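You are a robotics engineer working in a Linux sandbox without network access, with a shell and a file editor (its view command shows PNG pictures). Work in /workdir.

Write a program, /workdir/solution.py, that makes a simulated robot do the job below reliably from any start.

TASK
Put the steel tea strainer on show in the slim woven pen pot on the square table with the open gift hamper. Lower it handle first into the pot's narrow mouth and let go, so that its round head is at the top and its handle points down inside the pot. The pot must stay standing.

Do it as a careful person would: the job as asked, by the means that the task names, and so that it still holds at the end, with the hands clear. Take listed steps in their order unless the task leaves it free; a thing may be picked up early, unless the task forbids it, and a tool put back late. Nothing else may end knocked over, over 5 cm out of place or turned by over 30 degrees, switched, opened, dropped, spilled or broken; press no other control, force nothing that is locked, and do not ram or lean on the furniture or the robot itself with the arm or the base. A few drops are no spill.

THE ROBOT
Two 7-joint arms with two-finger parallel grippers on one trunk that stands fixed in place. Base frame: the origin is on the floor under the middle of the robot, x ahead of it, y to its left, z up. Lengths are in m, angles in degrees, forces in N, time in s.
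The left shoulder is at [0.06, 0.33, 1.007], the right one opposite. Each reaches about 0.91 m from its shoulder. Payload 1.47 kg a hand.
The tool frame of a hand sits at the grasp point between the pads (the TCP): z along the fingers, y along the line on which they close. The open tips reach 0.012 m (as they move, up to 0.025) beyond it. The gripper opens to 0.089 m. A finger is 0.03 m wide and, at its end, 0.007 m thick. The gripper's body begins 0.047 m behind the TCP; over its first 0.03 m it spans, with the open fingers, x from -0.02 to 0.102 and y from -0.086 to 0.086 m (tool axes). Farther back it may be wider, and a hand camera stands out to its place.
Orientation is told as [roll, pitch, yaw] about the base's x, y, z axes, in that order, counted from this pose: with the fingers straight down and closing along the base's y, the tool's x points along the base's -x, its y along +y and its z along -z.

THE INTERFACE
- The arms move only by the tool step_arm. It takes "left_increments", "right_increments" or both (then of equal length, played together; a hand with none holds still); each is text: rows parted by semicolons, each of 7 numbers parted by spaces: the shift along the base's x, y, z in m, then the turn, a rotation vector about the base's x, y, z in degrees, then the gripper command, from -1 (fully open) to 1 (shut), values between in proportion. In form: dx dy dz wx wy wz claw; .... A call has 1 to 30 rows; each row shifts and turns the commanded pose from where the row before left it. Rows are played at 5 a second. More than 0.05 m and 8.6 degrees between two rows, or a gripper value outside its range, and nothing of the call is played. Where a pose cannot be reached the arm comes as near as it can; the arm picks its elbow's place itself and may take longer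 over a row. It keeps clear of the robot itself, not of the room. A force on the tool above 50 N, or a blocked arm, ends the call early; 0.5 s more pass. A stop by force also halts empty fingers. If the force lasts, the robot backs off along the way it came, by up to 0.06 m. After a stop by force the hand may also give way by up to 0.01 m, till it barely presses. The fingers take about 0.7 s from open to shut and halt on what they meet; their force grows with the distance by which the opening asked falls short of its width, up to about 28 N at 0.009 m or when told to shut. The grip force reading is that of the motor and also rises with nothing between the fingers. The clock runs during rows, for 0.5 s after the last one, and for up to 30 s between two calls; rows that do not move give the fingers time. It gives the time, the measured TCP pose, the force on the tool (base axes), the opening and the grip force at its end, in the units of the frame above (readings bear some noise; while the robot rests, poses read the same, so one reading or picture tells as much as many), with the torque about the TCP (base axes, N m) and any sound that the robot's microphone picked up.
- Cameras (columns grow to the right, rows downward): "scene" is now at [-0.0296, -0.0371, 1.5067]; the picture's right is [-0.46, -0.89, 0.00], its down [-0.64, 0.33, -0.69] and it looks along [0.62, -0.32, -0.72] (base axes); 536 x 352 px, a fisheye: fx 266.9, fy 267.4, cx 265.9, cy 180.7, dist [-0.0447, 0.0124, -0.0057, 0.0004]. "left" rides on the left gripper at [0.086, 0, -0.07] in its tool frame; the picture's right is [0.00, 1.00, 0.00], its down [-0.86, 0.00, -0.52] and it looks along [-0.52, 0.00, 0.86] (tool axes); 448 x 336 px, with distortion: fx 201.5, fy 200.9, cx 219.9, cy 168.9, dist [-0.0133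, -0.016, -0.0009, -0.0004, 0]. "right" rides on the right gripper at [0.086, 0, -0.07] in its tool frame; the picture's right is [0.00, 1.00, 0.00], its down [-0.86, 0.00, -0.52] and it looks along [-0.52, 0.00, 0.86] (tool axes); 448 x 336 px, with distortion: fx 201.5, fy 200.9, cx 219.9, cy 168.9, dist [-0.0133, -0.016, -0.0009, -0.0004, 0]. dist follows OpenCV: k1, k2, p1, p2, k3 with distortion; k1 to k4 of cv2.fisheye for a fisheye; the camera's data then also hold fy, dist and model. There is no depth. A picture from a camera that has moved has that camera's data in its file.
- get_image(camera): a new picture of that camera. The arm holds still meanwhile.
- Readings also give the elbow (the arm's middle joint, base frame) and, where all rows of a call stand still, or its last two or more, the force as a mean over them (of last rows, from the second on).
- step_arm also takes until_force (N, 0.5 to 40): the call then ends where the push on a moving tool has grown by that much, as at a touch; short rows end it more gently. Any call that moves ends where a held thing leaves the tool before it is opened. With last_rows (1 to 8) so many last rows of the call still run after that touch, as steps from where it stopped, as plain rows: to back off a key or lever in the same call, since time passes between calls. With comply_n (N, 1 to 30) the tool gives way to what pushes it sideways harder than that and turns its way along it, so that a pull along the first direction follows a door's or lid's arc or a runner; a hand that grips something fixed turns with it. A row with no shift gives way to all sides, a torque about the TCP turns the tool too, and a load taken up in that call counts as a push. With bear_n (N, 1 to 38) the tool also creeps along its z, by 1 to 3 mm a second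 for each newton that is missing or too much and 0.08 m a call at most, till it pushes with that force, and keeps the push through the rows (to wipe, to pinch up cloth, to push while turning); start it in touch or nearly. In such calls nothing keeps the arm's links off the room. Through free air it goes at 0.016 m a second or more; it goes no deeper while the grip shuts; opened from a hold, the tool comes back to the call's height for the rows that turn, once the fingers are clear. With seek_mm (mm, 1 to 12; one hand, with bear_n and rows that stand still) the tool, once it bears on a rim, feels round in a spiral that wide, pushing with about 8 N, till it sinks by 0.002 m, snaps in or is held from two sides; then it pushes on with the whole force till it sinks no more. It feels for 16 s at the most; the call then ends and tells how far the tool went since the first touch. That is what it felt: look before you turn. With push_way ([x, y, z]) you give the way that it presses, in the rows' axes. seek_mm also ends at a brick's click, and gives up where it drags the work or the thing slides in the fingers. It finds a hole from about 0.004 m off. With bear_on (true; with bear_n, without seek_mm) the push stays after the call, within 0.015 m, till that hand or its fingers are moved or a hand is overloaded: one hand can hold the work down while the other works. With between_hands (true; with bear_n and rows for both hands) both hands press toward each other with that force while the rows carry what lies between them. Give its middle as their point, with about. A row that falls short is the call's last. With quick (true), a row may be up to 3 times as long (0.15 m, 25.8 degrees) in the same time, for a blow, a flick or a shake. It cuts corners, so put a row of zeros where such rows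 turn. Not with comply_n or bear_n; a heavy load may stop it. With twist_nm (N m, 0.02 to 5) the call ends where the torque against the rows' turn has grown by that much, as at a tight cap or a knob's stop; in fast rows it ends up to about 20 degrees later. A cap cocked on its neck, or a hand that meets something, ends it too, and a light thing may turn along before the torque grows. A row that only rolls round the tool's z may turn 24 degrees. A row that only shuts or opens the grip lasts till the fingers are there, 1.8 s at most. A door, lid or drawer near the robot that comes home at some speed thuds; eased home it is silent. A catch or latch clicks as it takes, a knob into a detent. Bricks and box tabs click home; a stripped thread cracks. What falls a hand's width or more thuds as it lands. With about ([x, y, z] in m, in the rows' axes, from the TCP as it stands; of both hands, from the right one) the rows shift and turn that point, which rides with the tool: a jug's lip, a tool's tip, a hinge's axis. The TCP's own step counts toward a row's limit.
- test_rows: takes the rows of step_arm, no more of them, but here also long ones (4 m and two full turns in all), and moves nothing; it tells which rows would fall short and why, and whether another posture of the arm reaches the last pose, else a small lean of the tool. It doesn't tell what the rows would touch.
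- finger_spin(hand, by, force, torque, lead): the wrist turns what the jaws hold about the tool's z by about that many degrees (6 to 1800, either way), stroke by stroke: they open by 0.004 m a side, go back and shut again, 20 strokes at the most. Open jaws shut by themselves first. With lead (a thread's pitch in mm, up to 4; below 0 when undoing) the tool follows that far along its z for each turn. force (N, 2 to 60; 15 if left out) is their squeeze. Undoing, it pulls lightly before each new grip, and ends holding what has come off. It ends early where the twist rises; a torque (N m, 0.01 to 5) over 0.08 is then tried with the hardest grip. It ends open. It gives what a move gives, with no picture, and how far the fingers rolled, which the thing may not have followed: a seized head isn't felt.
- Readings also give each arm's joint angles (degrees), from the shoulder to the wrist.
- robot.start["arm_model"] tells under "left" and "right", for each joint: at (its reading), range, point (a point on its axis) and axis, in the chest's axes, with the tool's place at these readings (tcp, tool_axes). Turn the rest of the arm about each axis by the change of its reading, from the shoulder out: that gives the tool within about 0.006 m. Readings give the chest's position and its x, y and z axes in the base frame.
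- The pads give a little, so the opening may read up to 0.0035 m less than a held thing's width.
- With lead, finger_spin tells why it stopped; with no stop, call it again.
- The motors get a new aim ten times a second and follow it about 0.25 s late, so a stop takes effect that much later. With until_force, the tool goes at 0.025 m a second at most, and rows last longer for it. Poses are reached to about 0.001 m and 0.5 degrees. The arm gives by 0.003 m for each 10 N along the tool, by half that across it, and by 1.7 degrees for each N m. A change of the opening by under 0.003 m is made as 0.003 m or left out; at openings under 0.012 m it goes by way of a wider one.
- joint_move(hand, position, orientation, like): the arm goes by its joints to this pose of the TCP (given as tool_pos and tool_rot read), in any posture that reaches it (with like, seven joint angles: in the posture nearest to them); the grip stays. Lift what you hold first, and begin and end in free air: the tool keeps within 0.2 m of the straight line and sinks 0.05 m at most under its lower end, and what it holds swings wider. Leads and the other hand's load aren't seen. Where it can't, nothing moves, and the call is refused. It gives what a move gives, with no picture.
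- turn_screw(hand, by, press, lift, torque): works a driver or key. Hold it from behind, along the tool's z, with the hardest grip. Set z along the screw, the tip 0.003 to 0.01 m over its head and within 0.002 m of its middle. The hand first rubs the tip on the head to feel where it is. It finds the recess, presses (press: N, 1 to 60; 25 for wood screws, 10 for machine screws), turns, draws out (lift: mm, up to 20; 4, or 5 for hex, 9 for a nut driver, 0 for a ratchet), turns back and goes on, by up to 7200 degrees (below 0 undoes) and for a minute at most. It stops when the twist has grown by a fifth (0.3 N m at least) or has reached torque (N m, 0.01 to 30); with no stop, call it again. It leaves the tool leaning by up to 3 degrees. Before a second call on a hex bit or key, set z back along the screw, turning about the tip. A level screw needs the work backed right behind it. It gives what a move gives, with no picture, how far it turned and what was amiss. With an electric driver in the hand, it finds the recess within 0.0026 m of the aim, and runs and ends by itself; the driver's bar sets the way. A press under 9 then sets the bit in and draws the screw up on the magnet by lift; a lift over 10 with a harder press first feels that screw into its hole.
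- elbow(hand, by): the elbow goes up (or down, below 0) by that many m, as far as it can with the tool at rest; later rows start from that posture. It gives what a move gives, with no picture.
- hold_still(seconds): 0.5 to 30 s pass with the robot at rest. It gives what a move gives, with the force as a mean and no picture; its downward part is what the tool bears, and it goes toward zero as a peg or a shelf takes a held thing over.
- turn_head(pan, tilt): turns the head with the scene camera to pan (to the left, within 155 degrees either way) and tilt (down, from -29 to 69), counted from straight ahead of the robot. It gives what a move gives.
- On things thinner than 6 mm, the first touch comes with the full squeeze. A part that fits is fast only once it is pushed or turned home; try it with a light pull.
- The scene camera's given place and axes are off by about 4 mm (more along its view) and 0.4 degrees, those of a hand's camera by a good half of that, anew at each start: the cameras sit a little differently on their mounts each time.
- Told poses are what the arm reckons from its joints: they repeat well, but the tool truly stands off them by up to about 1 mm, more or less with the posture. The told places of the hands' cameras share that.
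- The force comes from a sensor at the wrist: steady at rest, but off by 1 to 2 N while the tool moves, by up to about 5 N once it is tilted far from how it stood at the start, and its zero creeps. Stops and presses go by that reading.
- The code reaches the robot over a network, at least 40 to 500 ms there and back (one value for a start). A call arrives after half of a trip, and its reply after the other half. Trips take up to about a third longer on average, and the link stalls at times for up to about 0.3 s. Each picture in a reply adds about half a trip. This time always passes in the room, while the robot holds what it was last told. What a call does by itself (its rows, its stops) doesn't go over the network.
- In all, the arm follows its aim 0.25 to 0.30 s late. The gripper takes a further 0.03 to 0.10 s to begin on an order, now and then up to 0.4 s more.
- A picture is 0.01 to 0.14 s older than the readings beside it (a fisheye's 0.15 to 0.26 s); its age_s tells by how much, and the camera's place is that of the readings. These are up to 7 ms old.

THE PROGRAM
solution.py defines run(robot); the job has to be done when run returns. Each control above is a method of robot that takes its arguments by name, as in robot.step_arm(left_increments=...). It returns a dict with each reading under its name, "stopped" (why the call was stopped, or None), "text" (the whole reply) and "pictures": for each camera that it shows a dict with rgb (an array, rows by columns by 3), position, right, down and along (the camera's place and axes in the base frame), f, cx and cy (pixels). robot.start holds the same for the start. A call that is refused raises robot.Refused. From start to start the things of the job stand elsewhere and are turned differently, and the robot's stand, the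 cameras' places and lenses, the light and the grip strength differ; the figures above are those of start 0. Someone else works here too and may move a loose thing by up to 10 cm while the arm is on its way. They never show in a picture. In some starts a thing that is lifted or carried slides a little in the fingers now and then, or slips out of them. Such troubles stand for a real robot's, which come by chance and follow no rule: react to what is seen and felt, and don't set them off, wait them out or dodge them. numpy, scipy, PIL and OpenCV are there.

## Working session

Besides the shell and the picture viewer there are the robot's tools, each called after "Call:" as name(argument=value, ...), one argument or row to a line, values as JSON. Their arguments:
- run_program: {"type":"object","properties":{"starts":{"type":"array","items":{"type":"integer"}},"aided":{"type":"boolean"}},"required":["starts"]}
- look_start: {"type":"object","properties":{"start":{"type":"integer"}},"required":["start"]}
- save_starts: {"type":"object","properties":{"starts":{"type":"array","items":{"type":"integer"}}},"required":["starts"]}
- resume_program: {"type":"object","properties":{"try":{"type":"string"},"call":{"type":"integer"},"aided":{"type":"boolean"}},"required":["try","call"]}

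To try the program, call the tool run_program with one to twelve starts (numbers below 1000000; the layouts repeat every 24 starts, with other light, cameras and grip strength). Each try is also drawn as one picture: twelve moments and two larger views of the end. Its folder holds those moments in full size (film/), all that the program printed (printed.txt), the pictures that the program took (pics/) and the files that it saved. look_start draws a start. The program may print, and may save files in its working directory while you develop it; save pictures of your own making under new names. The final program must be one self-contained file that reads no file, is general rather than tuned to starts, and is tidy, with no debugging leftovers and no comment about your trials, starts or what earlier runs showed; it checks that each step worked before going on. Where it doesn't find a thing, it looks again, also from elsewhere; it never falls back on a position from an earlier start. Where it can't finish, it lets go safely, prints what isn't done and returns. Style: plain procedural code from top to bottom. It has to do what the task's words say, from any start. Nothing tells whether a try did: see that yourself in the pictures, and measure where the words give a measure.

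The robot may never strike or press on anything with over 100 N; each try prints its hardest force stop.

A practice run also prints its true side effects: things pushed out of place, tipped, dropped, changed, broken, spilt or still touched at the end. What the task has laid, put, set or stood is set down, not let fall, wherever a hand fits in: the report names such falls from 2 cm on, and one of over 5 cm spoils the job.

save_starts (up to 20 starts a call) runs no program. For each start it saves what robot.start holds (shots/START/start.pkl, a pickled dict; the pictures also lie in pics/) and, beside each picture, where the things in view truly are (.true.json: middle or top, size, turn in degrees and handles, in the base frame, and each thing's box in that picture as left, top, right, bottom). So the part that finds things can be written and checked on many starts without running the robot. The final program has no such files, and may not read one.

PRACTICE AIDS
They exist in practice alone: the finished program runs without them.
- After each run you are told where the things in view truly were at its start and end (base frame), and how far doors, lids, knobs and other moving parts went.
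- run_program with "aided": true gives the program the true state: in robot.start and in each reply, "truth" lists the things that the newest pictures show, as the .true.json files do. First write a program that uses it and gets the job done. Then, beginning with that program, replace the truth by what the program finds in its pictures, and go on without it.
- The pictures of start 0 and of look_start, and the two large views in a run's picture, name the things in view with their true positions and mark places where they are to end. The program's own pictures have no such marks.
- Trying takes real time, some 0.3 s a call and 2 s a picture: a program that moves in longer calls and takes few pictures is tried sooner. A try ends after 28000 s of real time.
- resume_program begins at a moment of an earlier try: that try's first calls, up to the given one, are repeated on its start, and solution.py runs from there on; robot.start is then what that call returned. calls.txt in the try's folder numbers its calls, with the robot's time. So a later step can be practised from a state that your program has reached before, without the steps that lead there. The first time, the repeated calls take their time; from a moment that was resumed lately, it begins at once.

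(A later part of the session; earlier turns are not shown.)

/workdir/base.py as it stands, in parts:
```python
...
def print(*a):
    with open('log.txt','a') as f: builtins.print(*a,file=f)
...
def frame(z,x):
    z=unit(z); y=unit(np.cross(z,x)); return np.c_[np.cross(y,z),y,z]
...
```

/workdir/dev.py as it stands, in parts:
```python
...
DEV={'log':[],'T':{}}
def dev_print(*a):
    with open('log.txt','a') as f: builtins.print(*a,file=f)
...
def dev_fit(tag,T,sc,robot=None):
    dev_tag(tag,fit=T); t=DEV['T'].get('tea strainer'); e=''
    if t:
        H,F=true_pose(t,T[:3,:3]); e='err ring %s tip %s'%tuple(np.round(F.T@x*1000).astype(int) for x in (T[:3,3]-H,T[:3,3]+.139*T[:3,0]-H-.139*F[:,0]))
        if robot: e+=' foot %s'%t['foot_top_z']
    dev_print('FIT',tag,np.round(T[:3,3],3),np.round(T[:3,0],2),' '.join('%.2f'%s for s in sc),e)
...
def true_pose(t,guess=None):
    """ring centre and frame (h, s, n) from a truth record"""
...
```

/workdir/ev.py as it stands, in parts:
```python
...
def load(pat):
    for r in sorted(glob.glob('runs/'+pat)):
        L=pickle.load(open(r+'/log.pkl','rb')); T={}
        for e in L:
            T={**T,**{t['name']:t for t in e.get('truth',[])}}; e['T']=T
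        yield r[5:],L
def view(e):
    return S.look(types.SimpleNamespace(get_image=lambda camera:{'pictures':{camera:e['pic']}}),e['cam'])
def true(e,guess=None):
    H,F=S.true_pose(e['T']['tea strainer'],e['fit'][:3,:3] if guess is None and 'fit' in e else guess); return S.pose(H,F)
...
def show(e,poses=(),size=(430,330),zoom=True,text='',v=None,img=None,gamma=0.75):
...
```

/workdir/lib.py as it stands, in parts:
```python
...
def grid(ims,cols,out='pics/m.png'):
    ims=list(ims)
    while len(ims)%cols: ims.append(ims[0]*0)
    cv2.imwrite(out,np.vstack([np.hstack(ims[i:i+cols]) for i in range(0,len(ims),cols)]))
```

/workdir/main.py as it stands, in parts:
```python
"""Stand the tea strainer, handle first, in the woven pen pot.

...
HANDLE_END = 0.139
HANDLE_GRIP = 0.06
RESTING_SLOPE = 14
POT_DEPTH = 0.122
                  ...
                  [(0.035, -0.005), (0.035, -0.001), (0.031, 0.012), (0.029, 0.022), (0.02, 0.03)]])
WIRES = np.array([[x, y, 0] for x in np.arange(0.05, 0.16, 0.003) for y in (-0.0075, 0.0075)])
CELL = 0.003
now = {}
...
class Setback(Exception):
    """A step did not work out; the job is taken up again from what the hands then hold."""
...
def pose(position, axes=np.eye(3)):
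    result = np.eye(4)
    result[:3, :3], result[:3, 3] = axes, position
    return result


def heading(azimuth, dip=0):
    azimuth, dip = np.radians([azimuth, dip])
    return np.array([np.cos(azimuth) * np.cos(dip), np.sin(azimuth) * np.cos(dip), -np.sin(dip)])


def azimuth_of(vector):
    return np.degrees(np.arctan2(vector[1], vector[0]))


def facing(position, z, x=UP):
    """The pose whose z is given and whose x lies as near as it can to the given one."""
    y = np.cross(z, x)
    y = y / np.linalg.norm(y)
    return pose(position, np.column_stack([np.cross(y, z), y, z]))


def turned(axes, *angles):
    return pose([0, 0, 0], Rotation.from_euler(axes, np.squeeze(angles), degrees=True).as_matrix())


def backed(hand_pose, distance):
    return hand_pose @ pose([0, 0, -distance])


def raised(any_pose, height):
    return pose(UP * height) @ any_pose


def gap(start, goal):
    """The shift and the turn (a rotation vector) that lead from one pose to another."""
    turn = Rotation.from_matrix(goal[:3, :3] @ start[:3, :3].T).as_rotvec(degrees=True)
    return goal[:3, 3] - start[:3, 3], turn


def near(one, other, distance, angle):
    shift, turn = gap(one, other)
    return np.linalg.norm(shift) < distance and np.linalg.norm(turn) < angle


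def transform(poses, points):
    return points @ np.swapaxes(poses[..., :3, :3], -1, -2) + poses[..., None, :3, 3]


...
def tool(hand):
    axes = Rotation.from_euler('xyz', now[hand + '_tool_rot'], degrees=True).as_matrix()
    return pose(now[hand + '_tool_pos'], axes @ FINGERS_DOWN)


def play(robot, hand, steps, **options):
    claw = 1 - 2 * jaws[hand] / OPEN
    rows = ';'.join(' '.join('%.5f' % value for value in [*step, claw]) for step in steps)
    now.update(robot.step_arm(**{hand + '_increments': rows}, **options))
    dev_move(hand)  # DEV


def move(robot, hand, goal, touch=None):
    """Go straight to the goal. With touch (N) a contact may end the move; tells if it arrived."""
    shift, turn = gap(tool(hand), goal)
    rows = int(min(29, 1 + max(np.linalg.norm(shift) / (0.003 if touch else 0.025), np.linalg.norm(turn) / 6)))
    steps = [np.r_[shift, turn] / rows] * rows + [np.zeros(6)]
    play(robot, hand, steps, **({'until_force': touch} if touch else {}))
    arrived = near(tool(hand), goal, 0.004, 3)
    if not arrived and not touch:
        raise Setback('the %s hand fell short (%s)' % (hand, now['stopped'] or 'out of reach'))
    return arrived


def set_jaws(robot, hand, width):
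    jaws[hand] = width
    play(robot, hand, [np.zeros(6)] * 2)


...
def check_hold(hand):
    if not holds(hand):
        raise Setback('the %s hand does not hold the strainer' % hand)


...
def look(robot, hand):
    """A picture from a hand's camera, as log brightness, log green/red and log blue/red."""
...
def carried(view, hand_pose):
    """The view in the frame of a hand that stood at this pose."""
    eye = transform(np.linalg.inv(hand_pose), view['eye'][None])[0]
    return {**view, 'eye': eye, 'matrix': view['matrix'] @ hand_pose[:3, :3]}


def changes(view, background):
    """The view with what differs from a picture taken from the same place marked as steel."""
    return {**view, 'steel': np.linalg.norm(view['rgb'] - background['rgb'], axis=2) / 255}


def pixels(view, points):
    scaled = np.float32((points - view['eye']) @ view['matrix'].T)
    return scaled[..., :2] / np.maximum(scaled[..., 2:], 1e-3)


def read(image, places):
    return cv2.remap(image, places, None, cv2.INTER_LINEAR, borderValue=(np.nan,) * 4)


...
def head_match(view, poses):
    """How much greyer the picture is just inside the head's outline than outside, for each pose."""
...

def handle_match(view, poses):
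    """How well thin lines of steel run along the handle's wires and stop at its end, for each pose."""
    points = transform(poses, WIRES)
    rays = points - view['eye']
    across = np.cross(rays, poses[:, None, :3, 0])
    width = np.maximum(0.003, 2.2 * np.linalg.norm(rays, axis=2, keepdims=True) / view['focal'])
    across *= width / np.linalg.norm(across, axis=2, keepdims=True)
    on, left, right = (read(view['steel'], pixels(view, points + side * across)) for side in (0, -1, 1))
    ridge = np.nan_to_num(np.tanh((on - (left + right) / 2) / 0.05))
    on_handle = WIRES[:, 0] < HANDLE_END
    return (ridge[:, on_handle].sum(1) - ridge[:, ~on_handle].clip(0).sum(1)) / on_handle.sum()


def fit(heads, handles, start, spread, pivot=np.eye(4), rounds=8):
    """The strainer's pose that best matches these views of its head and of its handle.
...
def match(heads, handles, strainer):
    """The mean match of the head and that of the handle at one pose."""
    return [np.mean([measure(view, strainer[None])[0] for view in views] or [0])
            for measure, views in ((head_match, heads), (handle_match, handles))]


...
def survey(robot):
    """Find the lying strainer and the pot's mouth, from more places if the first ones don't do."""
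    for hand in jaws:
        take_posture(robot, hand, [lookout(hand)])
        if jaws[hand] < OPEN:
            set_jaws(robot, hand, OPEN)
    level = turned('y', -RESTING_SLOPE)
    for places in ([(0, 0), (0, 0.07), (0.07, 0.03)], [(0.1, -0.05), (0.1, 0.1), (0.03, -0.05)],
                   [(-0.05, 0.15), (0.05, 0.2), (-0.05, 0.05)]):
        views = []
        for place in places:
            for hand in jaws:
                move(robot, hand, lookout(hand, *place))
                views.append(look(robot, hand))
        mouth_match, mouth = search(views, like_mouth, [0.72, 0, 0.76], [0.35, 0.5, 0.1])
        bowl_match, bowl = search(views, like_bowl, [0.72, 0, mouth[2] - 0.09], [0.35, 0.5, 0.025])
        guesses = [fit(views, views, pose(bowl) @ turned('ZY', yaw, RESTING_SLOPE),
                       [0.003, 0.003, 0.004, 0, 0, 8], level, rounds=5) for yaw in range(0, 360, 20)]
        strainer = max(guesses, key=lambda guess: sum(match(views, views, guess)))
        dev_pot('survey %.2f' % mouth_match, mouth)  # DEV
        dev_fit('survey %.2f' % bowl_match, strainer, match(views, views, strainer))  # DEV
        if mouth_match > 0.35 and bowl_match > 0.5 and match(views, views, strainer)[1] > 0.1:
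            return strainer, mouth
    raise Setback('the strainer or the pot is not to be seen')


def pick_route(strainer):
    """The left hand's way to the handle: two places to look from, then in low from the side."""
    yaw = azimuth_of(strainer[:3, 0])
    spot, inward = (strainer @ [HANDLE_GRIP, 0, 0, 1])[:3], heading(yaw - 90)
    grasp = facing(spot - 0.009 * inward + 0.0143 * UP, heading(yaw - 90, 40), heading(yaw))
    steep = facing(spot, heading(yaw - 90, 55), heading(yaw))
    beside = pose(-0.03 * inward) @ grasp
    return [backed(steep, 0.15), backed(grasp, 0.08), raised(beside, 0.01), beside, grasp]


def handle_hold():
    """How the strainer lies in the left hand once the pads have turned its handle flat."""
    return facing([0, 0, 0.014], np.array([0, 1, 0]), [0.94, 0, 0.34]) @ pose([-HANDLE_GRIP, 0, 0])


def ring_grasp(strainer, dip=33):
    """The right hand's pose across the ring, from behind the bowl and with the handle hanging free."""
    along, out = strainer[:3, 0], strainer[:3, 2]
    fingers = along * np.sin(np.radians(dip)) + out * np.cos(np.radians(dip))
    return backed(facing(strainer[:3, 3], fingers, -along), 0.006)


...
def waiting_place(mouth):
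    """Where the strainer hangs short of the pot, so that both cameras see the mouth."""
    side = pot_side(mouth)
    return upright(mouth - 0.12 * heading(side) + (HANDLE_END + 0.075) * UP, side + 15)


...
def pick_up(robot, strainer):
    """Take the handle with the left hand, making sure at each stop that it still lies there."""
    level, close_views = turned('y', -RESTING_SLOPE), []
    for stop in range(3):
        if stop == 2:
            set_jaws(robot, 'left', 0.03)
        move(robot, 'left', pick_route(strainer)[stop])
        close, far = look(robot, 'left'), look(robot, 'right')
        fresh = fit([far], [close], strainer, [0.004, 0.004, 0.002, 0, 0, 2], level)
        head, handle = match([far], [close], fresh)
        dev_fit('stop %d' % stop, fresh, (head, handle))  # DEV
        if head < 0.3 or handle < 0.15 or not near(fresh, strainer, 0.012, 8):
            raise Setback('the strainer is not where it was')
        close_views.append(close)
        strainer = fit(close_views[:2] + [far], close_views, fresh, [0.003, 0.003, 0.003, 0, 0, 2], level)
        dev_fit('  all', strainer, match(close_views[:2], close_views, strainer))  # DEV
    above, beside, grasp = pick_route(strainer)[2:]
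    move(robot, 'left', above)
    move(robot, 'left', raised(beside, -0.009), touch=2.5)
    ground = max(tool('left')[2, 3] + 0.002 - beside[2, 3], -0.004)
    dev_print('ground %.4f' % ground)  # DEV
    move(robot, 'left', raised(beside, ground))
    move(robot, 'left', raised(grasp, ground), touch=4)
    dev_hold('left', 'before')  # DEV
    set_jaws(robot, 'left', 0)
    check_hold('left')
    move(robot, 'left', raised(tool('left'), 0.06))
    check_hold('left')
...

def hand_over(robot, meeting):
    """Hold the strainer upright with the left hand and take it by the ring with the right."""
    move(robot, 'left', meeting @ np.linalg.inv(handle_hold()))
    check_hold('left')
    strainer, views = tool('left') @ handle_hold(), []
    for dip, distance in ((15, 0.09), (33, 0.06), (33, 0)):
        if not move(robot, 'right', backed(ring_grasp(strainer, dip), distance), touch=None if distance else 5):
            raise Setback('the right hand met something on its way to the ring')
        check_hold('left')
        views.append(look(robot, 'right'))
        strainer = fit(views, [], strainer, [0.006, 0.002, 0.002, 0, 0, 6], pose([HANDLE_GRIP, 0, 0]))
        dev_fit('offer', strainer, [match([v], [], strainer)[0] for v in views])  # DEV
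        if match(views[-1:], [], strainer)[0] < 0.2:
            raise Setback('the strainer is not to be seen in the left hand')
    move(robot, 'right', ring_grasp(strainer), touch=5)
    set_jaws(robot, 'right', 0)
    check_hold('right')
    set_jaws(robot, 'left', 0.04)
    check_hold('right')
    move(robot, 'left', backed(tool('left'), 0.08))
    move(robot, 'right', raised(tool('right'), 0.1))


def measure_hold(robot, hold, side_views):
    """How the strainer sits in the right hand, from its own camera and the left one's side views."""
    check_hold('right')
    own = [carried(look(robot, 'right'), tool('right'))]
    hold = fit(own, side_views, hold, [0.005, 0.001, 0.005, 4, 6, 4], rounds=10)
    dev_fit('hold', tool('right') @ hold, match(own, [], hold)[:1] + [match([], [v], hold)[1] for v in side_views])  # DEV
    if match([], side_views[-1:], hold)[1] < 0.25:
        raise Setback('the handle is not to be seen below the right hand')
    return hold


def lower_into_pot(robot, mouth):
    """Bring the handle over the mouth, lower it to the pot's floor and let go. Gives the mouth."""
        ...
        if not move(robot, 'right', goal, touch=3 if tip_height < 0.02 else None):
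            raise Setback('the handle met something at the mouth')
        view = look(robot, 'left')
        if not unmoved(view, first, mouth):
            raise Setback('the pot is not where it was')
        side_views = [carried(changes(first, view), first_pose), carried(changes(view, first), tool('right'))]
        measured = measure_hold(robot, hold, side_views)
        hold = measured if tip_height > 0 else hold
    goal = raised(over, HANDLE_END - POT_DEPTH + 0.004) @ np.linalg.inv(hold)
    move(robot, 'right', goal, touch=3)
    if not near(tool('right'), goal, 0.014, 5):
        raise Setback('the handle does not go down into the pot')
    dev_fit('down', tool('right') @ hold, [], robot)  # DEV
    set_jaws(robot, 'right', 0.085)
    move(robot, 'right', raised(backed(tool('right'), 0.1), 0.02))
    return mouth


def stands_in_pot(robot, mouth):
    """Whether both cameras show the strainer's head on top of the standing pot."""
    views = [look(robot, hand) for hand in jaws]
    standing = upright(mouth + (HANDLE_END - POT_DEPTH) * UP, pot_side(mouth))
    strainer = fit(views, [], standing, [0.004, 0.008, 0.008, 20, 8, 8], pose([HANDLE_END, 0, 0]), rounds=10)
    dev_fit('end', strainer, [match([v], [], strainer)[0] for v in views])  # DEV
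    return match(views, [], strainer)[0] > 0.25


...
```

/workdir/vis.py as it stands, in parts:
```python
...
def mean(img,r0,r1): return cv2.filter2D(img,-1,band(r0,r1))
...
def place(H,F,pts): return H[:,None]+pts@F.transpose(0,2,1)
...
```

View /workdir/pics/m.png

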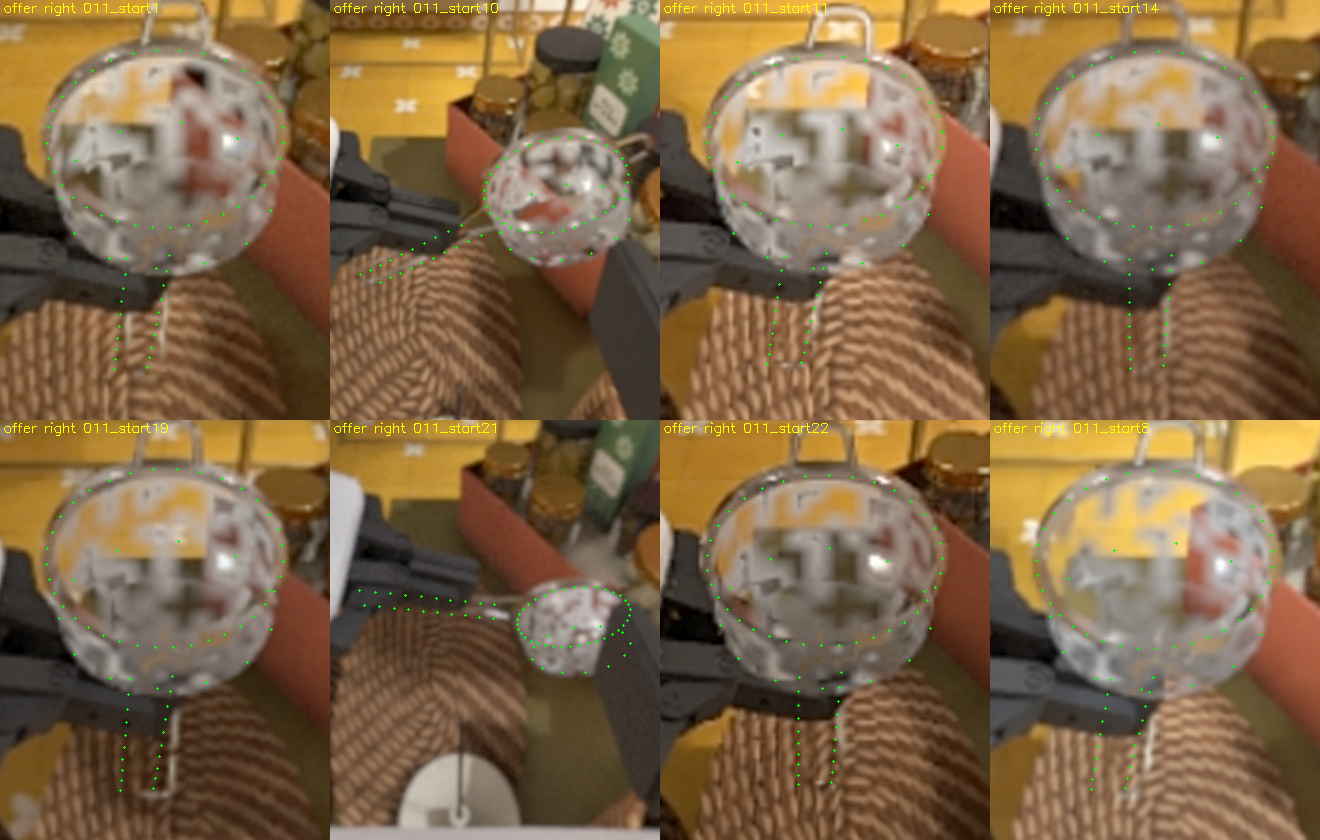

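```bash
cd /workdir && cat > t.py <<'E'
from ev import *
def changes2(v,b,k=9):
    d=np.log(v['rgb']+20)-np.log(b['rgb']+20)
    d=np.uint8(np.clip(128+80*d,0,255))
    r=np.float32(d)-cv2.medianBlur(d,k)
    return {**v,'steel':np.linalg.norm(r,axis=2)/200}
nom=np.linalg.inv(S.ring_grasp(np.eye(4)))
ims=[]
for n,L in load('01[01]_start*'):
    first=None; k=0
    for i,e in enumerate(L):
        if e['tag'].startswith('pot close') and e['cam']=='left': first=e; k=0; print(n)
        if e['tag']=='hold' and e['cam']=='left' and k<3:
            k+=1
            v,f=view(e),view(first); own=[S.carried(view(L[i+1]),e['right'])]; T=true(L[i+1]); out=''
            for ch in (S.changes,changes2):
                sv=[S.carried(ch(f,v),first['right']),S.carried(ch(v,f),e['right'])]
                h=S.fit(own,sv,nom,[0.003,0.001,0.003,4,8,4],rounds=10); W=e['right']@h
                wrong=max(S.match([],sv[1:],h@S.turned('y',a))[1] for a in (-20,-15,-10,10,15,20))
                out+=' | %.2f %.2f %.2f wrong %.2f ring %s tip %s'%(S.match(own,[],h)[0],*[S.match([],[x],h)[1] for x in sv],wrong,np.round(T[:3,:3].T@(W[:3,3]-T[:3,3])*1000).astype(int),np.round(T[:3,:3].T@((W-T)@[.139,0,0,1])[:3]*1000).astype(int))
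            print(out)
            if n[-2:] in('11','t8') and k==3 or (n[-2:]=='11' and k==1):
                for ch in (S.changes,changes2): ims.append(show(e,[W],size=(440,220),img=cv2.cvtColor(np.uint8(np.clip(ch(v,f)['steel']*600,0,255)),cv2.COLOR_GRAY2BGR)))
grid(ims[:12],2)
E
python t.py
```

```text
010_start5
 | 0.28 0.59 0.19 wrong 0.04 ring [ 5  0 -2] tip [5 1 4] | 0.26 0.44 0.32 wrong 0.03 ring [ 1 -2 -1] tip [0 8 7]
 | 0.37 0.56 0.27 wrong 0.00 ring [ 2 -2 -4] tip [ 2 -1  4] | 0.32 0.47 0.22 wrong -0.03 ring [ 1 -1  0] tip [1 5 8]
 | 0.27 0.65 0.36 wrong 0.03 ring [ 6  1 -1] tip [ 6 -1  3] | 0.35 0.49 0.12 wrong -0.05 ring [-2 -1 -4] tip [-2  0  4]
010_start9
 | 0.56 0.70 0.86 wrong 0.16 ring [ 0 -1 -2] tip [0 1 2] | 0.57 0.65 0.82 wrong 0.04 ring [-1  0 -2] tip [-1  1  2]
 | 0.55 0.63 0.76 wrong 0.06 ring [-2  0 -1] tip [-2  3  1] | 0.55 0.66 0.67 wrong 0.01 ring [-1 -1 -1] tip [-1  2  2]
 | 0.58 0.68 0.84 wrong 0.06 ring [-1 -2 -2] tip [-1  2  1] | 0.54 0.63 0.70 wrong 0.04 ring [-2 -2 -2] tip [-3  0  1]
011_start1
 | 0.33 0.96 0.89 wrong 0.10 ring [-2  0 -2] tip [-2  2  2] | 0.32 0.90 0.90 wrong 0.06 ring [1 1 0] tip [0 2 1]
 | 0.43 0.81 0.87 wrong 0.02 ring [ 3  0 -1] tip [3 3 3] | 0.38 0.82 0.88 wrong -0.07 ring [ 2  0 -1] tip [2 3 3]
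 | 0.42 0.54 0.76 wrong 0.10 ring [ 3  2 -2] tip [3 0 4] | 0.44 0.67 0.63 wrong 0.02 ring [ 3  2 -2] tip [3 0 5]
011_start11
 | 0.37 0.69 0.45 wrong 0.12 ring [5 0 0] tip [ 4 -9 -3] | 0.44 0.54 0.26 wrong 0.02 ring [7 1 0] tip [ 7 -6 -1]
 | 0.46 0.55 0.31 wrong 0.11 ring [10  2 -1] tip [10 -8  0] | 0.44 0.46 0.33 wrong 0.02 ring [4 1 1] tip [4 1 2]
 | 0.45 0.67 0.15 wrong 0.05 ring [9 1 0] tip [ 8 -8 -1] | 0.23 0.50 0.26 wrong 0.08 ring [0 0 1] tip [0 2 3]
011_start11
 | 0.40 0.87 0.37 wrong 0.03 ring [4 0 0] tip [ 4 -5 -6] | 0.37 0.60 0.33 wrong 0.00 ring [5 0 0] tip [ 5 -5 -6]
 | 0.38 0.83 0.11 wrong 0.11 ring [ 4 -1  0] tip [ 4 -3 -2] | 0.20 0.54 0.54 wrong 0.01 ring [ 6  0 -1] tip [6 1 0]
011_start11
 | 0.27 0.82 0.34 wrong 0.07 ring [-1  0 -2] tip [-1 -4 -1] | 0.19 0.14 0.60 wrong 0.03 ring [0 0 3] tip [ 0 -3  1]
011_start11
 | 0.12 0.33 0.35 wrong 0.10 ring [7 2 2] tip [ 7  3 -6] | 0.19 0.29 0.17 wrong 0.02 ring [4 1 8] tip [ 3 -9 -1]
 | 0.18 0.33 0.12 wrong 0.06 ring [3 1 7] tip [  2 -10   4] | 0.12 0.26 0.25 wrong 0.02 ring [9 1 5] tip [ 8  2 -9]
 | 0.21 0.40 0.20 wrong 0.17 ring [1 3 8] tip [-1 22 17] | 0.13 0.34 0.16 wrong 0.00 ring [ 2  3 10] tip [  0 -16  -4]
011_start14
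 | 0.52 0.79 0.87 wrong 0.09 ring [ 0 -1 -2] tip [ 0 -2  2] | 0.52 0.63 0.39 wrong 0.04 ring [ 4  0 -4] tip [ 4 -5  1]
 | 0.49 0.82 0.71 wrong -0.01 ring [-1 -2 -1] tip [-1 -1  2] | 0.49 0.72 0.25 wrong 0.02 ring [ 1 -2 -1] tip [1 0 1]
 | 0.51 0.76 0.55 wrong -0.00 ring [ 0 -1 -1] tip [ 0 -2  2] | 0.52 0.70 0.24 wrong 0.04 ring [ 1 -1 -2] tip [1 0 1]
011_start19
 | 0.50 0.93 0.93 wrong 0.02 ring [ 4  0 -1] tip [4 0 2] | 0.54 0.83 0.81 wrong 0.04 ring [ 3  1 -2] tip [ 3 -1  0]
 | 0.57 0.94 0.85 wrong 0.20 ring [ 5  0 -2] tip [ 5 -3  0] | 0.60 0.81 0.14 wrong 0.42 ring [2 0 0] tip [-5 32 27]
 | 0.26 0.35 0.86 wrong 0.15 ring [ 1  0 -3] tip [ 0 18 -2] | 0.47 0.80 0.20 wrong 0.08 ring [0 0 0] tip [-2 16 11]
011_start22
 | 0.59 0.96 0.38 wrong 0.16 ring [ 8  0 -2] tip [ 8 -2 -1] | 0.59 0.95 0.90 wrong 0.07 ring [ 7 -1 -2] tip [ 7  0 -1]
 | 0.59 0.96 0.34 wrong 0.14 ring [ 6  0 -2] tip [ 6 -2  0] | 0.58 0.95 0.83 wrong -0.00 ring [ 6  0 -2] tip [ 6 -2  0]
 | 0.59 0.89 0.49 wrong 0.01 ring [ 8  0 -2] tip [ 8 -3 -1] | 0.60 0.87 0.81 wrong 0.08 ring [ 8  0 -2] tip [ 8 -2 -1]
011_start8
 | 0.35 0.72 0.27 wrong 0.04 ring [ 1 -1  1] tip [ 1 -1  5] | 0.30 0.75 0.38 wrong 0.03 ring [ 5 -1  1] tip [ 5 -1  4]
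 | 0.24 0.83 0.42 wrong 0.02 ring [2 1 2] tip [ 2 -1  5] | 0.24 0.72 0.65 wrong 0.03 ring [2 0 2] tip [2 0 5]
 | 0.29 0.83 0.41 wrong 0.04 ring [ 5 -1  3] tip [5 1 5] | 0.24 0.84 0.53 wrong 0.04 ring [ 5 -1  3] tip [5 2 5]
```

View /workdir/pics/m.png

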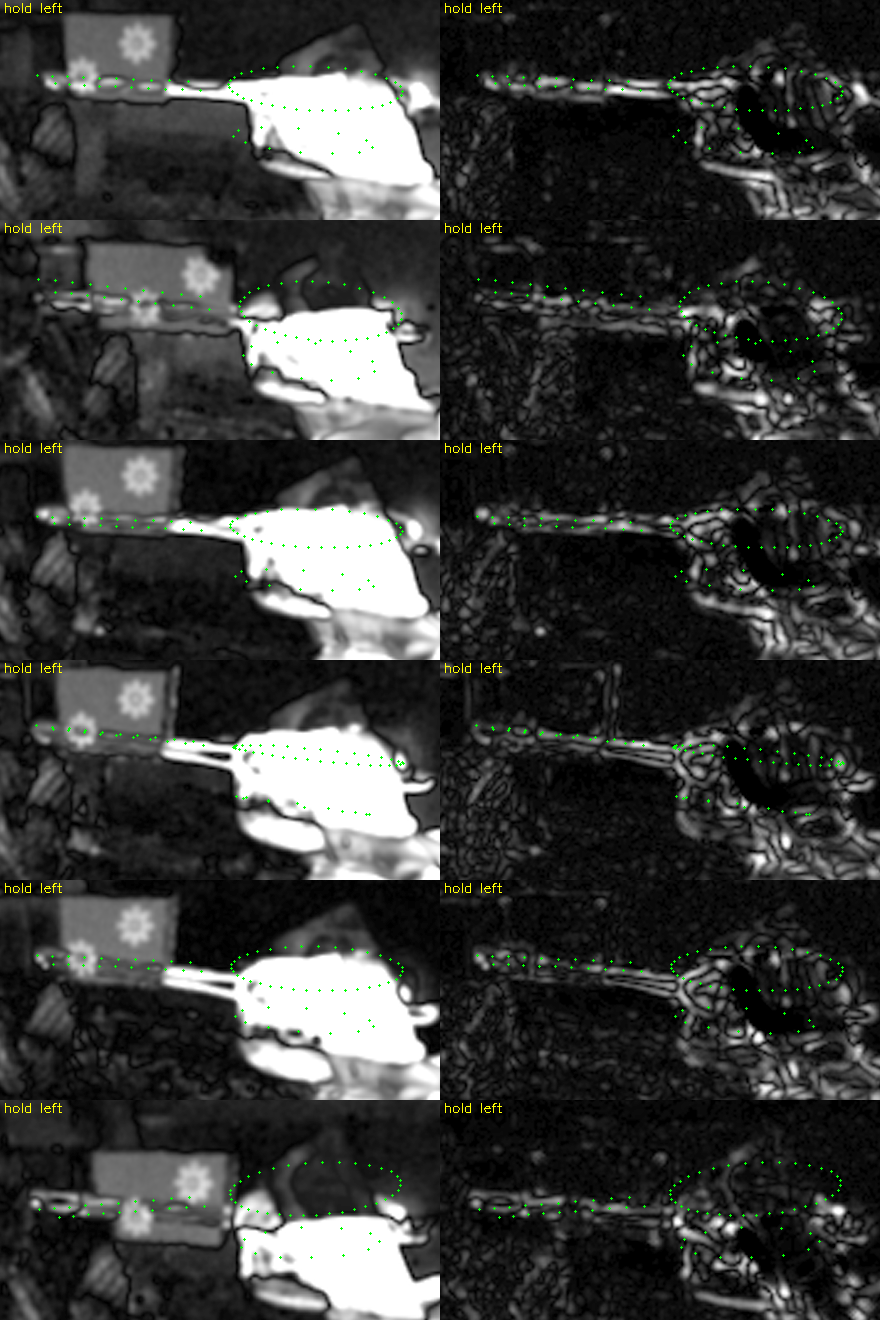

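```bash
cd /workdir && cat > t.py <<'E'
from ev import *
ims=[]
xs=np.arange(0.02,0.155,0.0002); ys=np.arange(-0.02,0.02,0.0002)
P=np.stack(np.broadcast_arrays(xs[None,:],ys[:,None],0.),-1)
for n,L in load('011_start*'):
    for e in [e for e in L if e['tag']=='stop 0' and e['cam']=='left'][:1]:
        v=view(e); T=true(e); 
        im=S.read(v['rgb'],S.pixels(v,P@T[:3,:3].T+T[:3,3])); im=np.uint8(255*(np.nan_to_num(im)/255)**.7)[:,:,::-1].copy()
        for x in np.arange(0.03,0.15,0.01):
            for y in (-0.01,-0.005,0,0.005,0.01): cv2.circle(im,(int((x-xs[0])/0.0002),int((y-ys[0])/0.0002)),1,(0,255,0),-1)
        ims.append(im)
grid(ims,2)
E
python t.py
```

```text
(no output)
```

View /workdir/pics/m.png

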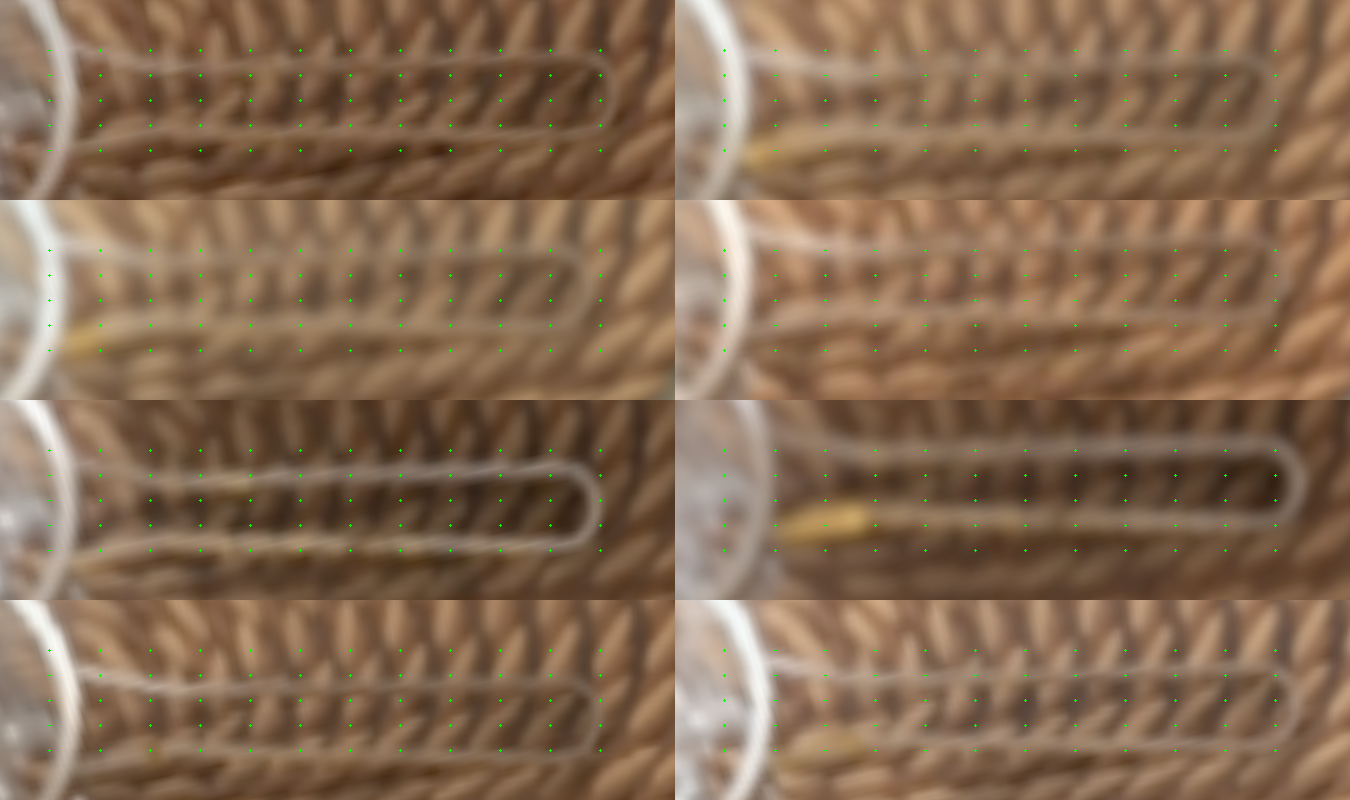

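```bash
cd /workdir && cat > t.py <<'E'
from ev import *
S.WIRES=W_=np.array([[x,s*(0.0057+0.012*x),0] for x in np.arange(0.05,0.16,0.003) for s in (-1,1)])
old=S.handle_match
def band(view,poses):
    points=S.transform(poses,W_); rays=points-view['eye']
    across=np.cross(rays,poses[:,None,:3,0])
    across*=np.sign((across*poses[:,None,:3,1]).sum(2)*W_[:,1])[...,None]
    width=np.maximum(0.003,2.4*np.linalg.norm(rays,axis=2,keepdims=True)/view['focal'])
    across*=width/np.linalg.norm(across,axis=2,keepdims=True)
    on,out=(S.read(view['steel'],S.pixels(view,points+k*across)) for k in (0,1))
    flank=np.maximum(out[:,::2],out[:,1::2]).repeat(2,1) if MODE=='max' else out
    ridge=np.nan_to_num(np.tanh((on-flank)/0.05))
    m=W_[:,0]<S.HANDLE_END
    return (ridge[:,m].sum(1)-ridge[:,~m].clip(0).sum(1))/m.sum()
def changes2(v,b,k=15):
    d=np.log(v['rgb']+20)-np.log(b['rgb']+20)
    d=np.uint8(np.clip(128+80*d,0,255))
    r=np.float32(d)-cv2.medianBlur(d,k)
    return {**v,'steel':np.linalg.norm(r,axis=2)/200}
nom=np.linalg.inv(S.ring_grasp(np.eye(4)))
cases=[]
for n,L in load('01[01]_start*'):
    first=None; k=0
    for i,e in enumerate(L):
        if e['tag'].startswith('pot close') and e['cam']=='left': first=e; k=0
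        if e['tag']=='hold' and e['cam']=='left' and k<3:
            k+=1; cases.append((n,first,e,L[i+1]))
for name,hm,MODE,ch in [('old/plain',old,'',S.changes),('old/med',old,'',changes2),('out/plain',band,'',S.changes),('out/med',band,'',changes2),('max/plain',band,'max',S.changes),('max/med',band,'max',changes2)]:
    S.handle_match=hm; R=[]
    for n,first,e,o in cases:
        v,f=view(e),view(first); own=[S.carried(view(o),e['right'])]; T=true(o)
        sv=[S.carried(ch(f,v),first['right']),S.carried(ch(v,f),e['right'])]
        hs=[S.fit(own,sv,nom@S.turned('y',a),[0.003,0.001,0.003,3,4,4],rounds=7) for a in (-8,0,8)]
        h=max(hs,key=lambda h:S.match(own,sv,h)@np.array([1,2])); W=e['right']@h
        wrong=max(S.match([],sv[1:],h@S.turned('y',a))[1] for a in [*range(-30,-7),*range(8,30)])
        R.append([S.match([],sv[1:],h)[1],wrong,*(T[:3,:3].T@((W-T)@[.139,0,0,1])[:3]*1000)])
    R=np.array(R); print(name,'score',np.round(np.percentile(R[:,0],[0,10,50]),2),'wrong',np.round(np.percentile(R[:,1],[50,90,100]),2),'margin',np.round(np.percentile(R[:,0]-R[:,1],[0,10,50]),2),'mean',np.round(R[:,2:].mean(0),1),'sd',np.round(R[:,2:].std(0),1),'max',np.round(abs(R[:,2:]).max(0)),flush=True)
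E
time python t.py
```

```text
old/plain score [0.14 0.23 0.44] wrong [0.12 0.21 0.21] margin [-0.01  0.11  0.31] mean [ 3.8 -3.6  0. ] sd [3.5 5.8 3.6] max [10. 22. 10.]
old/med score [0.14 0.38 0.63] wrong [0.1  0.21 0.24] margin [0.03 0.31 0.51] mean [2.7 0.6 1.5] sd [3.9 7.3 2.9] max [10. 27. 10.]
out/plain score [0.26 0.34 0.58] wrong [0.16 0.2  0.27] margin [0.06 0.17 0.44] mean [ 3.4 -2.6  0.5] sd [2.9 5.2 3.1] max [ 8. 16.  6.]
out/med score [0.39 0.53 0.74] wrong [0.12 0.24 0.36] margin [0.06 0.38 0.65] mean [ 3.  -1.5  1.1] sd [3.6 3.9 3.2] max [ 9. 13.  7.]
max/plain score [0.07 0.15 0.39] wrong [-0.06 -0.02  0.01] margin [0.15 0.22 0.44] mean [ 3.6 -2.6  0.5] sd [3.1 5.6 3.1] max [10. 23.  8.]
max/med score [0.1  0.43 0.73] wrong [-0.02  0.04  0.1 ] margin [0.1  0.41 0.76] mean [ 3.1 -1.1  1.3] sd [3.6 3.5 2.4] max [11.  9.  6.]
real	1m3.956s
user	0m58.876s
sys	0m5.830s
```

```bash
cd /workdir && python - <<'E'
s=open('t.py').read()
open('hm.py','w').write(s[:s.index('nom=')])
E
cat > t.py <<'E'
from hm import *
import hm
level=S.turned('y',-14)
sv,st=[],[]
for n,L in load('01[01]_start*'):
    i=0
    while i<len(L):
        e=L[i]
        if e['tag'].startswith('pot survey'):
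            es=L[i:i+6]; i+=6; T=S.pose(*S.true_pose(es[-1]['T']['tea strainer'],S.turned('ZY',45,14)[:3,:3]))
            if abs(T[2,2])>.9: sv.append((n,[view(x) for x in es],T))
        elif e['tag']=='stop 0' and i+5<len(L) and L[i+5]['tag']=='stop 2':
            es=L[i:i+6]; i+=6; T=S.pose(*S.true_pose(es[0]['T']['tea strainer'],S.turned('ZY',45,14)[:3,:3]))
            if es[0]['T']['tea strainer']['centre']==es[-1]['T']['tea strainer']['centre'] or np.linalg.norm(np.subtract(es[0]['T']['tea strainer']['centre'],es[-1]['T']['tea strainer']['centre']))<.003: st.append((n,[view(x) for x in es],T))
        else: i+=1
print(len(sv),len(st))
rng=np.random.default_rng(1)
for name,f,mode in [('old',old,''),('out',band,''),('max',band,'max')]:
    S.handle_match=f; hm.MODE=mode; R=[]
    for n,vs,T in sv:
        gs=[S.fit(vs,vs,S.pose(T[:3,3]+[.002,-.002,.003])@S.turned('ZY',y,14),[0.003,0.003,0.004,0,0,8],level,rounds=5) for y in range(0,360,20)]
        sc=[(sum(S.match(vs,vs,g)),S.match(vs,vs,g)[1],abs((S.azimuth_of(g[:3,0])-45+180)%360-180)) for g in gs]
        R.append([max(s[1] for s in sc if s[2]<10),max(s[1] for s in sc if s[2]>=15),max(sc)[2]])
    print(name,'survey',np.round(np.array(R).T,2),sep='\n'); R=[]
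    for n,vs,T in st:
        g=T@S.pose([.002,-.002,.002])@S.turned('z',1.5); close=vs[::2]
        g=S.fit(close[:2]+[vs[5]],close,g,[0.003,0.003,0.003,0,0,2],level)
        R.append([*[S.match([],[v],g)[1] for v in close],*(T[:3,:3].T@((g-T)@[.055,0,0,1])[:3]*1000),S.azimuth_of(g[:3,0])-S.azimuth_of(T[:3,0])])
    R=np.array(R); print('stops min',np.round(R[:,:3].min(0),2),'mean',np.round(R.mean(0),2),'sd',np.round(R.std(0),2),flush=True)
E
time python t.py
```

```text
16 11
old
survey
[[0.71 0.73 0.55 0.42 0.38 0.65 0.7  0.72 0.49 0.53 0.58 0.68 0.43 0.47
  0.7  0.53]
 [0.16 0.12 0.24 0.32 0.3  0.15 0.15 0.13 0.22 0.22 0.18 0.16 0.23 0.24
  0.26 0.26]
 [0.4  3.38 0.79 0.71 6.99 0.37 1.51 0.52 3.12 0.07 0.44 0.72 1.34 3.18
  0.66 0.89]]
stops min [0.36 0.26 0.39] mean [ 0.68  0.57  0.62  1.83 -0.49 -0.27 -0.71] sd [0.18 0.18 0.11 2.28 1.81 1.89 1.87]
out
survey
[[0.8  0.83 0.63 0.57 0.55 0.68 0.68 0.8  0.64 0.66 0.68 0.7  0.46 0.6
  0.75 0.68]
 [0.24 0.2  0.38 0.34 0.25 0.23 0.26 0.22 0.25 0.35 0.3  0.22 0.29 0.34
  0.45 0.3 ]
 [0.41 3.8  1.28 0.34 8.05 0.35 1.5  0.94 3.59 0.66 0.44 0.85 1.33 1.9
  0.55 0.84]]
stops min [0.37 0.24 0.35] mean [ 0.7   0.57  0.61  0.25 -0.9  -0.89 -0.93] sd [0.18 0.19 0.13 1.46 1.93 1.8  0.73]
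max
survey
[[ 0.72  0.7   0.49  0.48  0.27  0.6   0.52  0.73  0.46  0.47  0.51  0.65
   0.43  0.5   0.73  0.52]
 [-0.15 -0.18 -0.12  0.11  0.04 -0.14 -0.17 -0.21 -0.15 -0.12 -0.04 -0.11
  -0.08 -0.08 -0.01 -0.08]
 [ 0.07  3.44  0.8   0.61  6.86  0.36  1.38  0.57  3.49  0.51  0.36  0.71
   0.76  3.11  0.28  0.7 ]]
stops min [ 0.19  0.03 -0.02] mean [ 0.59  0.33  0.41  0.98 -0.44 -0.28 -1.05] sd [0.21 0.23 0.19 1.94 1.74 1.68 0.74]
real	4m44.764s
user	3m46.987s
sys	0m57.326s
```

```bash
cd /workdir && cp main.py main_v1.py && python - <<'E'
s=open('main.py').read()
def rep(a,b):
    global s
    assert s.count(a)==1,(s.count(a),a)
    s=s.replace(a,b)
def func(name,new):
    global s
    i=s.index('def %s('%name); j=s.find('\n\n\n',i)
    s=s[:i]+new.strip('\n')+(s[j:] if j>0 else '\n')
rep("HANDLE_GRIP = 0.06","HANDLE_GRIP = 0.055")
rep("WIRES = np.array([[x, y, 0] for x in np.arange(0.05, 0.16, 0.003) for y in (-0.0075, 0.0075)])",
    "WIRES = np.array([[x, side * (0.0057 + 0.012 * x), 0] for x in np.arange(0.05, 0.16, 0.003) for side in (-1, 1)])")
func('move','''
def move(robot, hand, goal, touch=None):
    """Go straight to the goal. With touch (N) a contact may end the move; tells if it arrived."""
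    for _ in range(2):
        shift, turn = gap(tool(hand), goal)
        stride = 0.003 if touch else 0.025
        rows = int(min(29, 1 + max(np.linalg.norm(shift) / stride, np.linalg.norm(turn) / 6)))
        steps = [np.r_[shift, turn] / rows] * rows + [np.zeros(6)]
        play(robot, hand, steps, **({'until_force': touch} if touch else {}))
        arrived = near(tool(hand), goal, 0.003, 3)
        if arrived or now['stopped']:
            break
    if not arrived and not touch:
        raise Setback('the %s hand fell short (%s)' % (hand, now['stopped'] or 'out of reach'))
    return arrived
''')
func('changes','''
def changes(view, background):
    """The view with thin things marked as steel that differ from a picture taken from the same place."""
    difference = np.uint8(np.clip(128 + 80 * np.log((view['rgb'] + 20) / (background['rgb'] + 20)), 0, 255))
    thin = np.float32(difference) - cv2.medianBlur(difference, 15)
    return {**view, 'steel': np.linalg.norm(thin, axis=2) / 200}
''')
func('handle_match','''
def handle_match(view, poses):
    """How well the handle's wires stand out from both flanks, and stop at its end, for each pose."""
    points = transform(poses, WIRES)
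    rays = points - view['eye']
    outward = np.cross(rays, poses[:, None, :3, 0])
    outward *= np.sign((outward * poses[:, None, :3, 1]).sum(2) * WIRES[:, 1])[..., None]
    width = np.maximum(0.003, 2.4 * np.linalg.norm(rays, axis=2, keepdims=True) / view['focal'])
    outward *= width / np.linalg.norm(outward, axis=2, keepdims=True)
    wires, flanks = (read(view['steel'], pixels(view, places)) for places in (points, points + outward))
    ridge = np.nan_to_num(np.tanh((wires - np.maximum(flanks[:, ::2], flanks[:, 1::2]).repeat(2, 1)) / 0.05))
    on_handle = WIRES[:, 0] < HANDLE_END
    return (ridge[:, on_handle].sum(1) - ridge[:, ~on_handle].clip(0).sum(1)) / on_handle.sum()
''')
func('fit','''
def fit(heads, handles, starts, spread, pivot=np.eye(4), rounds=8):
    """The strainer's pose that best matches these views of its head and of its handle.

    Poses are tried round each of the starts; spread gives their shifts and turns in the pivot's frame.
    """
    random, spread, results = np.random.default_rng(0), np.array(spread), []
    for start in starts:
        best, width = np.zeros(6), np.ones(6)
        for _ in range(rounds):
            tries = np.vstack([best, best + width * random.standard_normal((299, 6))])
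            moves = np.tile(np.eye(4), (len(tries), 1, 1))
            moves[:, :3, 3] = (tries * spread)[:, :3]
            moves[:, :3, :3] = Rotation.from_rotvec((tries * spread)[:, 3:], degrees=True).as_matrix()
            poses = start @ pivot @ moves @ np.linalg.inv(pivot)
            matches = [head_match(view, poses) for view in heads] + [handle_match(view, poses) for view in handles]
            scores = np.mean(matches, axis=0) - 0.004 * (tries ** 2).sum(1)
            order = np.argsort(-scores)[:20]
            best, width = tries[order[0]], 0.3 * width + 0.7 * tries[order].std(0)
        results.append((scores[order[0]], poses[order[0]]))
    return max(results, key=lambda result: result[0])[1]
''')
rep('''        guesses = [fit(views, views, pose(bowl) @ turned('ZY', yaw, RESTING_SLOPE),
                       [0.003, 0.003, 0.004, 0, 0, 8], level, rounds=5) for yaw in range(0, 360, 20)]
        strainer = max(guesses, key=lambda guess: sum(match(views, views, guess)))
''','''        guesses = [pose(bowl) @ turned('ZY', yaw, RESTING_SLOPE) for yaw in range(0, 360, 20)]
        strainer = fit(views, views, guesses, [0.003, 0.003, 0.004, 0, 0, 8], level, rounds=5)
        strainer = fit(views, views, [strainer], [0.004, 0.004, 0.005, 0, 0, 4], level)
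''')
func('pick_route','''
def pick_route(strainer):
    """The left hand's way to the handle: two places to look from, then in low from the side."""
    across = azimuth_of(strainer[:3, 0]) - 90
    spot = (strainer @ [HANDLE_GRIP, 0, 0, 1])[:3]
    steep, slanted = (facing(spot, heading(across, dip), heading(across + 90)) for dip in (55, 40))
    grasp = facing((strainer @ [HANDLE_GRIP, 0, 0.0125, 1])[:3], heading(across, 25), strainer[:3, 0])
    beside = pose(-0.03 * heading(across)) @ grasp
    return [backed(steep, 0.15), backed(slanted, 0.085), raised(beside, 0.01), beside, grasp]
''')
func('handle_hold','''
def handle_hold():
    """How the strainer lies in the left hand once the pads have turned its handle flat."""
    return facing([0, 0, 0.008], np.array([0, 1, 0]), [1, 0, 0.12]) @ pose([-HANDLE_GRIP, 0, 0])
''')
rep("side + 15)","side + 30)")
rep("fit([far], [close], strainer,","fit([far], [close], [strainer],")
rep("close_views, fresh, [0.003","close_views, [fresh], [0.003")
rep("if head < 0.3 or handle < 0.15 or","if head < 0.3 or handle < -0.1 or")
rep("tool('left')[2, 3] + 0.002 - beside","tool('left')[2, 3] + 0.0015 - beside")
func('hand_over','''
def measure_offer(views, strainer, swings):
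    """Where the strainer is in the left hand, in which it may have slid or swung by one of these angles."""
    check_hold('left')
    grip = pose([HANDLE_GRIP, 0, 0])
    guesses = [strainer @ grip @ turned('z', swing) @ np.linalg.inv(grip) for swing in swings]
    strainer = fit(views, [], guesses, [0.006, 0.002, 0.002, 0, 0, 7], grip)
    dev_fit('offer', strainer, [match([v], [], strainer)[0] for v in views])  # DEV
    if match(views[-1:], [], strainer)[0] < 0.35:
        raise Setback('the strainer is not to be seen in the left hand')
    return strainer


def hand_over(robot, meeting):
    """Hold the strainer upright with the left hand and take it by the ring with the right."""
    offer = meeting @ np.linalg.inv(handle_hold())
    move(robot, 'left', offer)
    move(robot, 'right', backed(ring_grasp(meeting, 15), 0.09))
    strainer = measure_offer([look(robot, 'right')], tool('left') @ handle_hold(), range(-80, 81, 20))
    hold = np.linalg.inv(tool('left')) @ strainer
    lean = gap(strainer, meeting)[1] @ meeting[:3, 2]
    dev_print('lean %.0f' % lean)  # DEV
    if abs(lean) > 55:
        raise Setback('the strainer has swung round in the left hand')
    if abs(lean) > 12:
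        move(robot, 'left', meeting @ turned('z', -0.6 * lean) @ np.linalg.inv(hold))
    for distance in (0.06, 0.03, 0):
        strainer = tool('left') @ hold
        if not move(robot, 'right', backed(ring_grasp(strainer), distance), touch=5 if distance < 0.05 else None):
            raise Setback('the right hand met something on its way to the ring')
        hold = np.linalg.inv(tool('left')) @ measure_offer([look(robot, 'right')], strainer, [0])
    move(robot, 'right', ring_grasp(tool('left') @ hold), touch=5)
    set_jaws(robot, 'right', 0)
    check_hold('right')
    set_jaws(robot, 'left', 0.04)
    check_hold('right')
    move(robot, 'left', backed(tool('left'), 0.08))
    move(robot, 'right', raised(tool('right'), 0.1))
''')
func('measure_hold','''
def measure_hold(robot, hold, side_views):
    """How the strainer sits in the right hand, from its own camera and the left one's side views."""
    check_hold('right')
    own = [carried(look(robot, 'right'), tool('right'))]
    guesses = [hold @ turned('y', pitch) for pitch in range(-24, 25, 8)]
    hold = fit(own, side_views, guesses, [0.003, 0.001, 0.003, 3, 4, 4], rounds=7)
    dev_fit('hold', tool('right') @ hold, match(own, [], hold)[:1] + [match([], [v], hold)[1] for v in side_views])  # DEV
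    if match([], side_views[-1:], hold)[1] < 0.15:
        raise Setback('the handle is not to be seen below the right hand')
    return hold
''')
rep("strainer = fit(views, [], standing,","strainer = fit(views, [], [standing],")
rep('''    goal = raised(over, HANDLE_END - POT_DEPTH + 0.004) @ np.linalg.inv(hold)
    move(robot, 'right', goal, touch=3)
    if not near(tool('right'), goal, 0.014, 5):
        raise Setback('the handle does not go down into the pot')
''','''    goal = raised(over, HANDLE_END - POT_DEPTH) @ np.linalg.inv(hold)
    move(robot, 'right', raised(goal, -0.012), touch=2)
    if not near(tool('right'), goal, 0.016, 5):
        raise Setback('the handle does not go down into the pot')
    move(robot, 'right', raised(tool('right'), 0.002))
''')
open('main.py','w').write(s)
E
cat main.py dev.py > solution.py && python -c "import solution"
```

```text
(no output)
```

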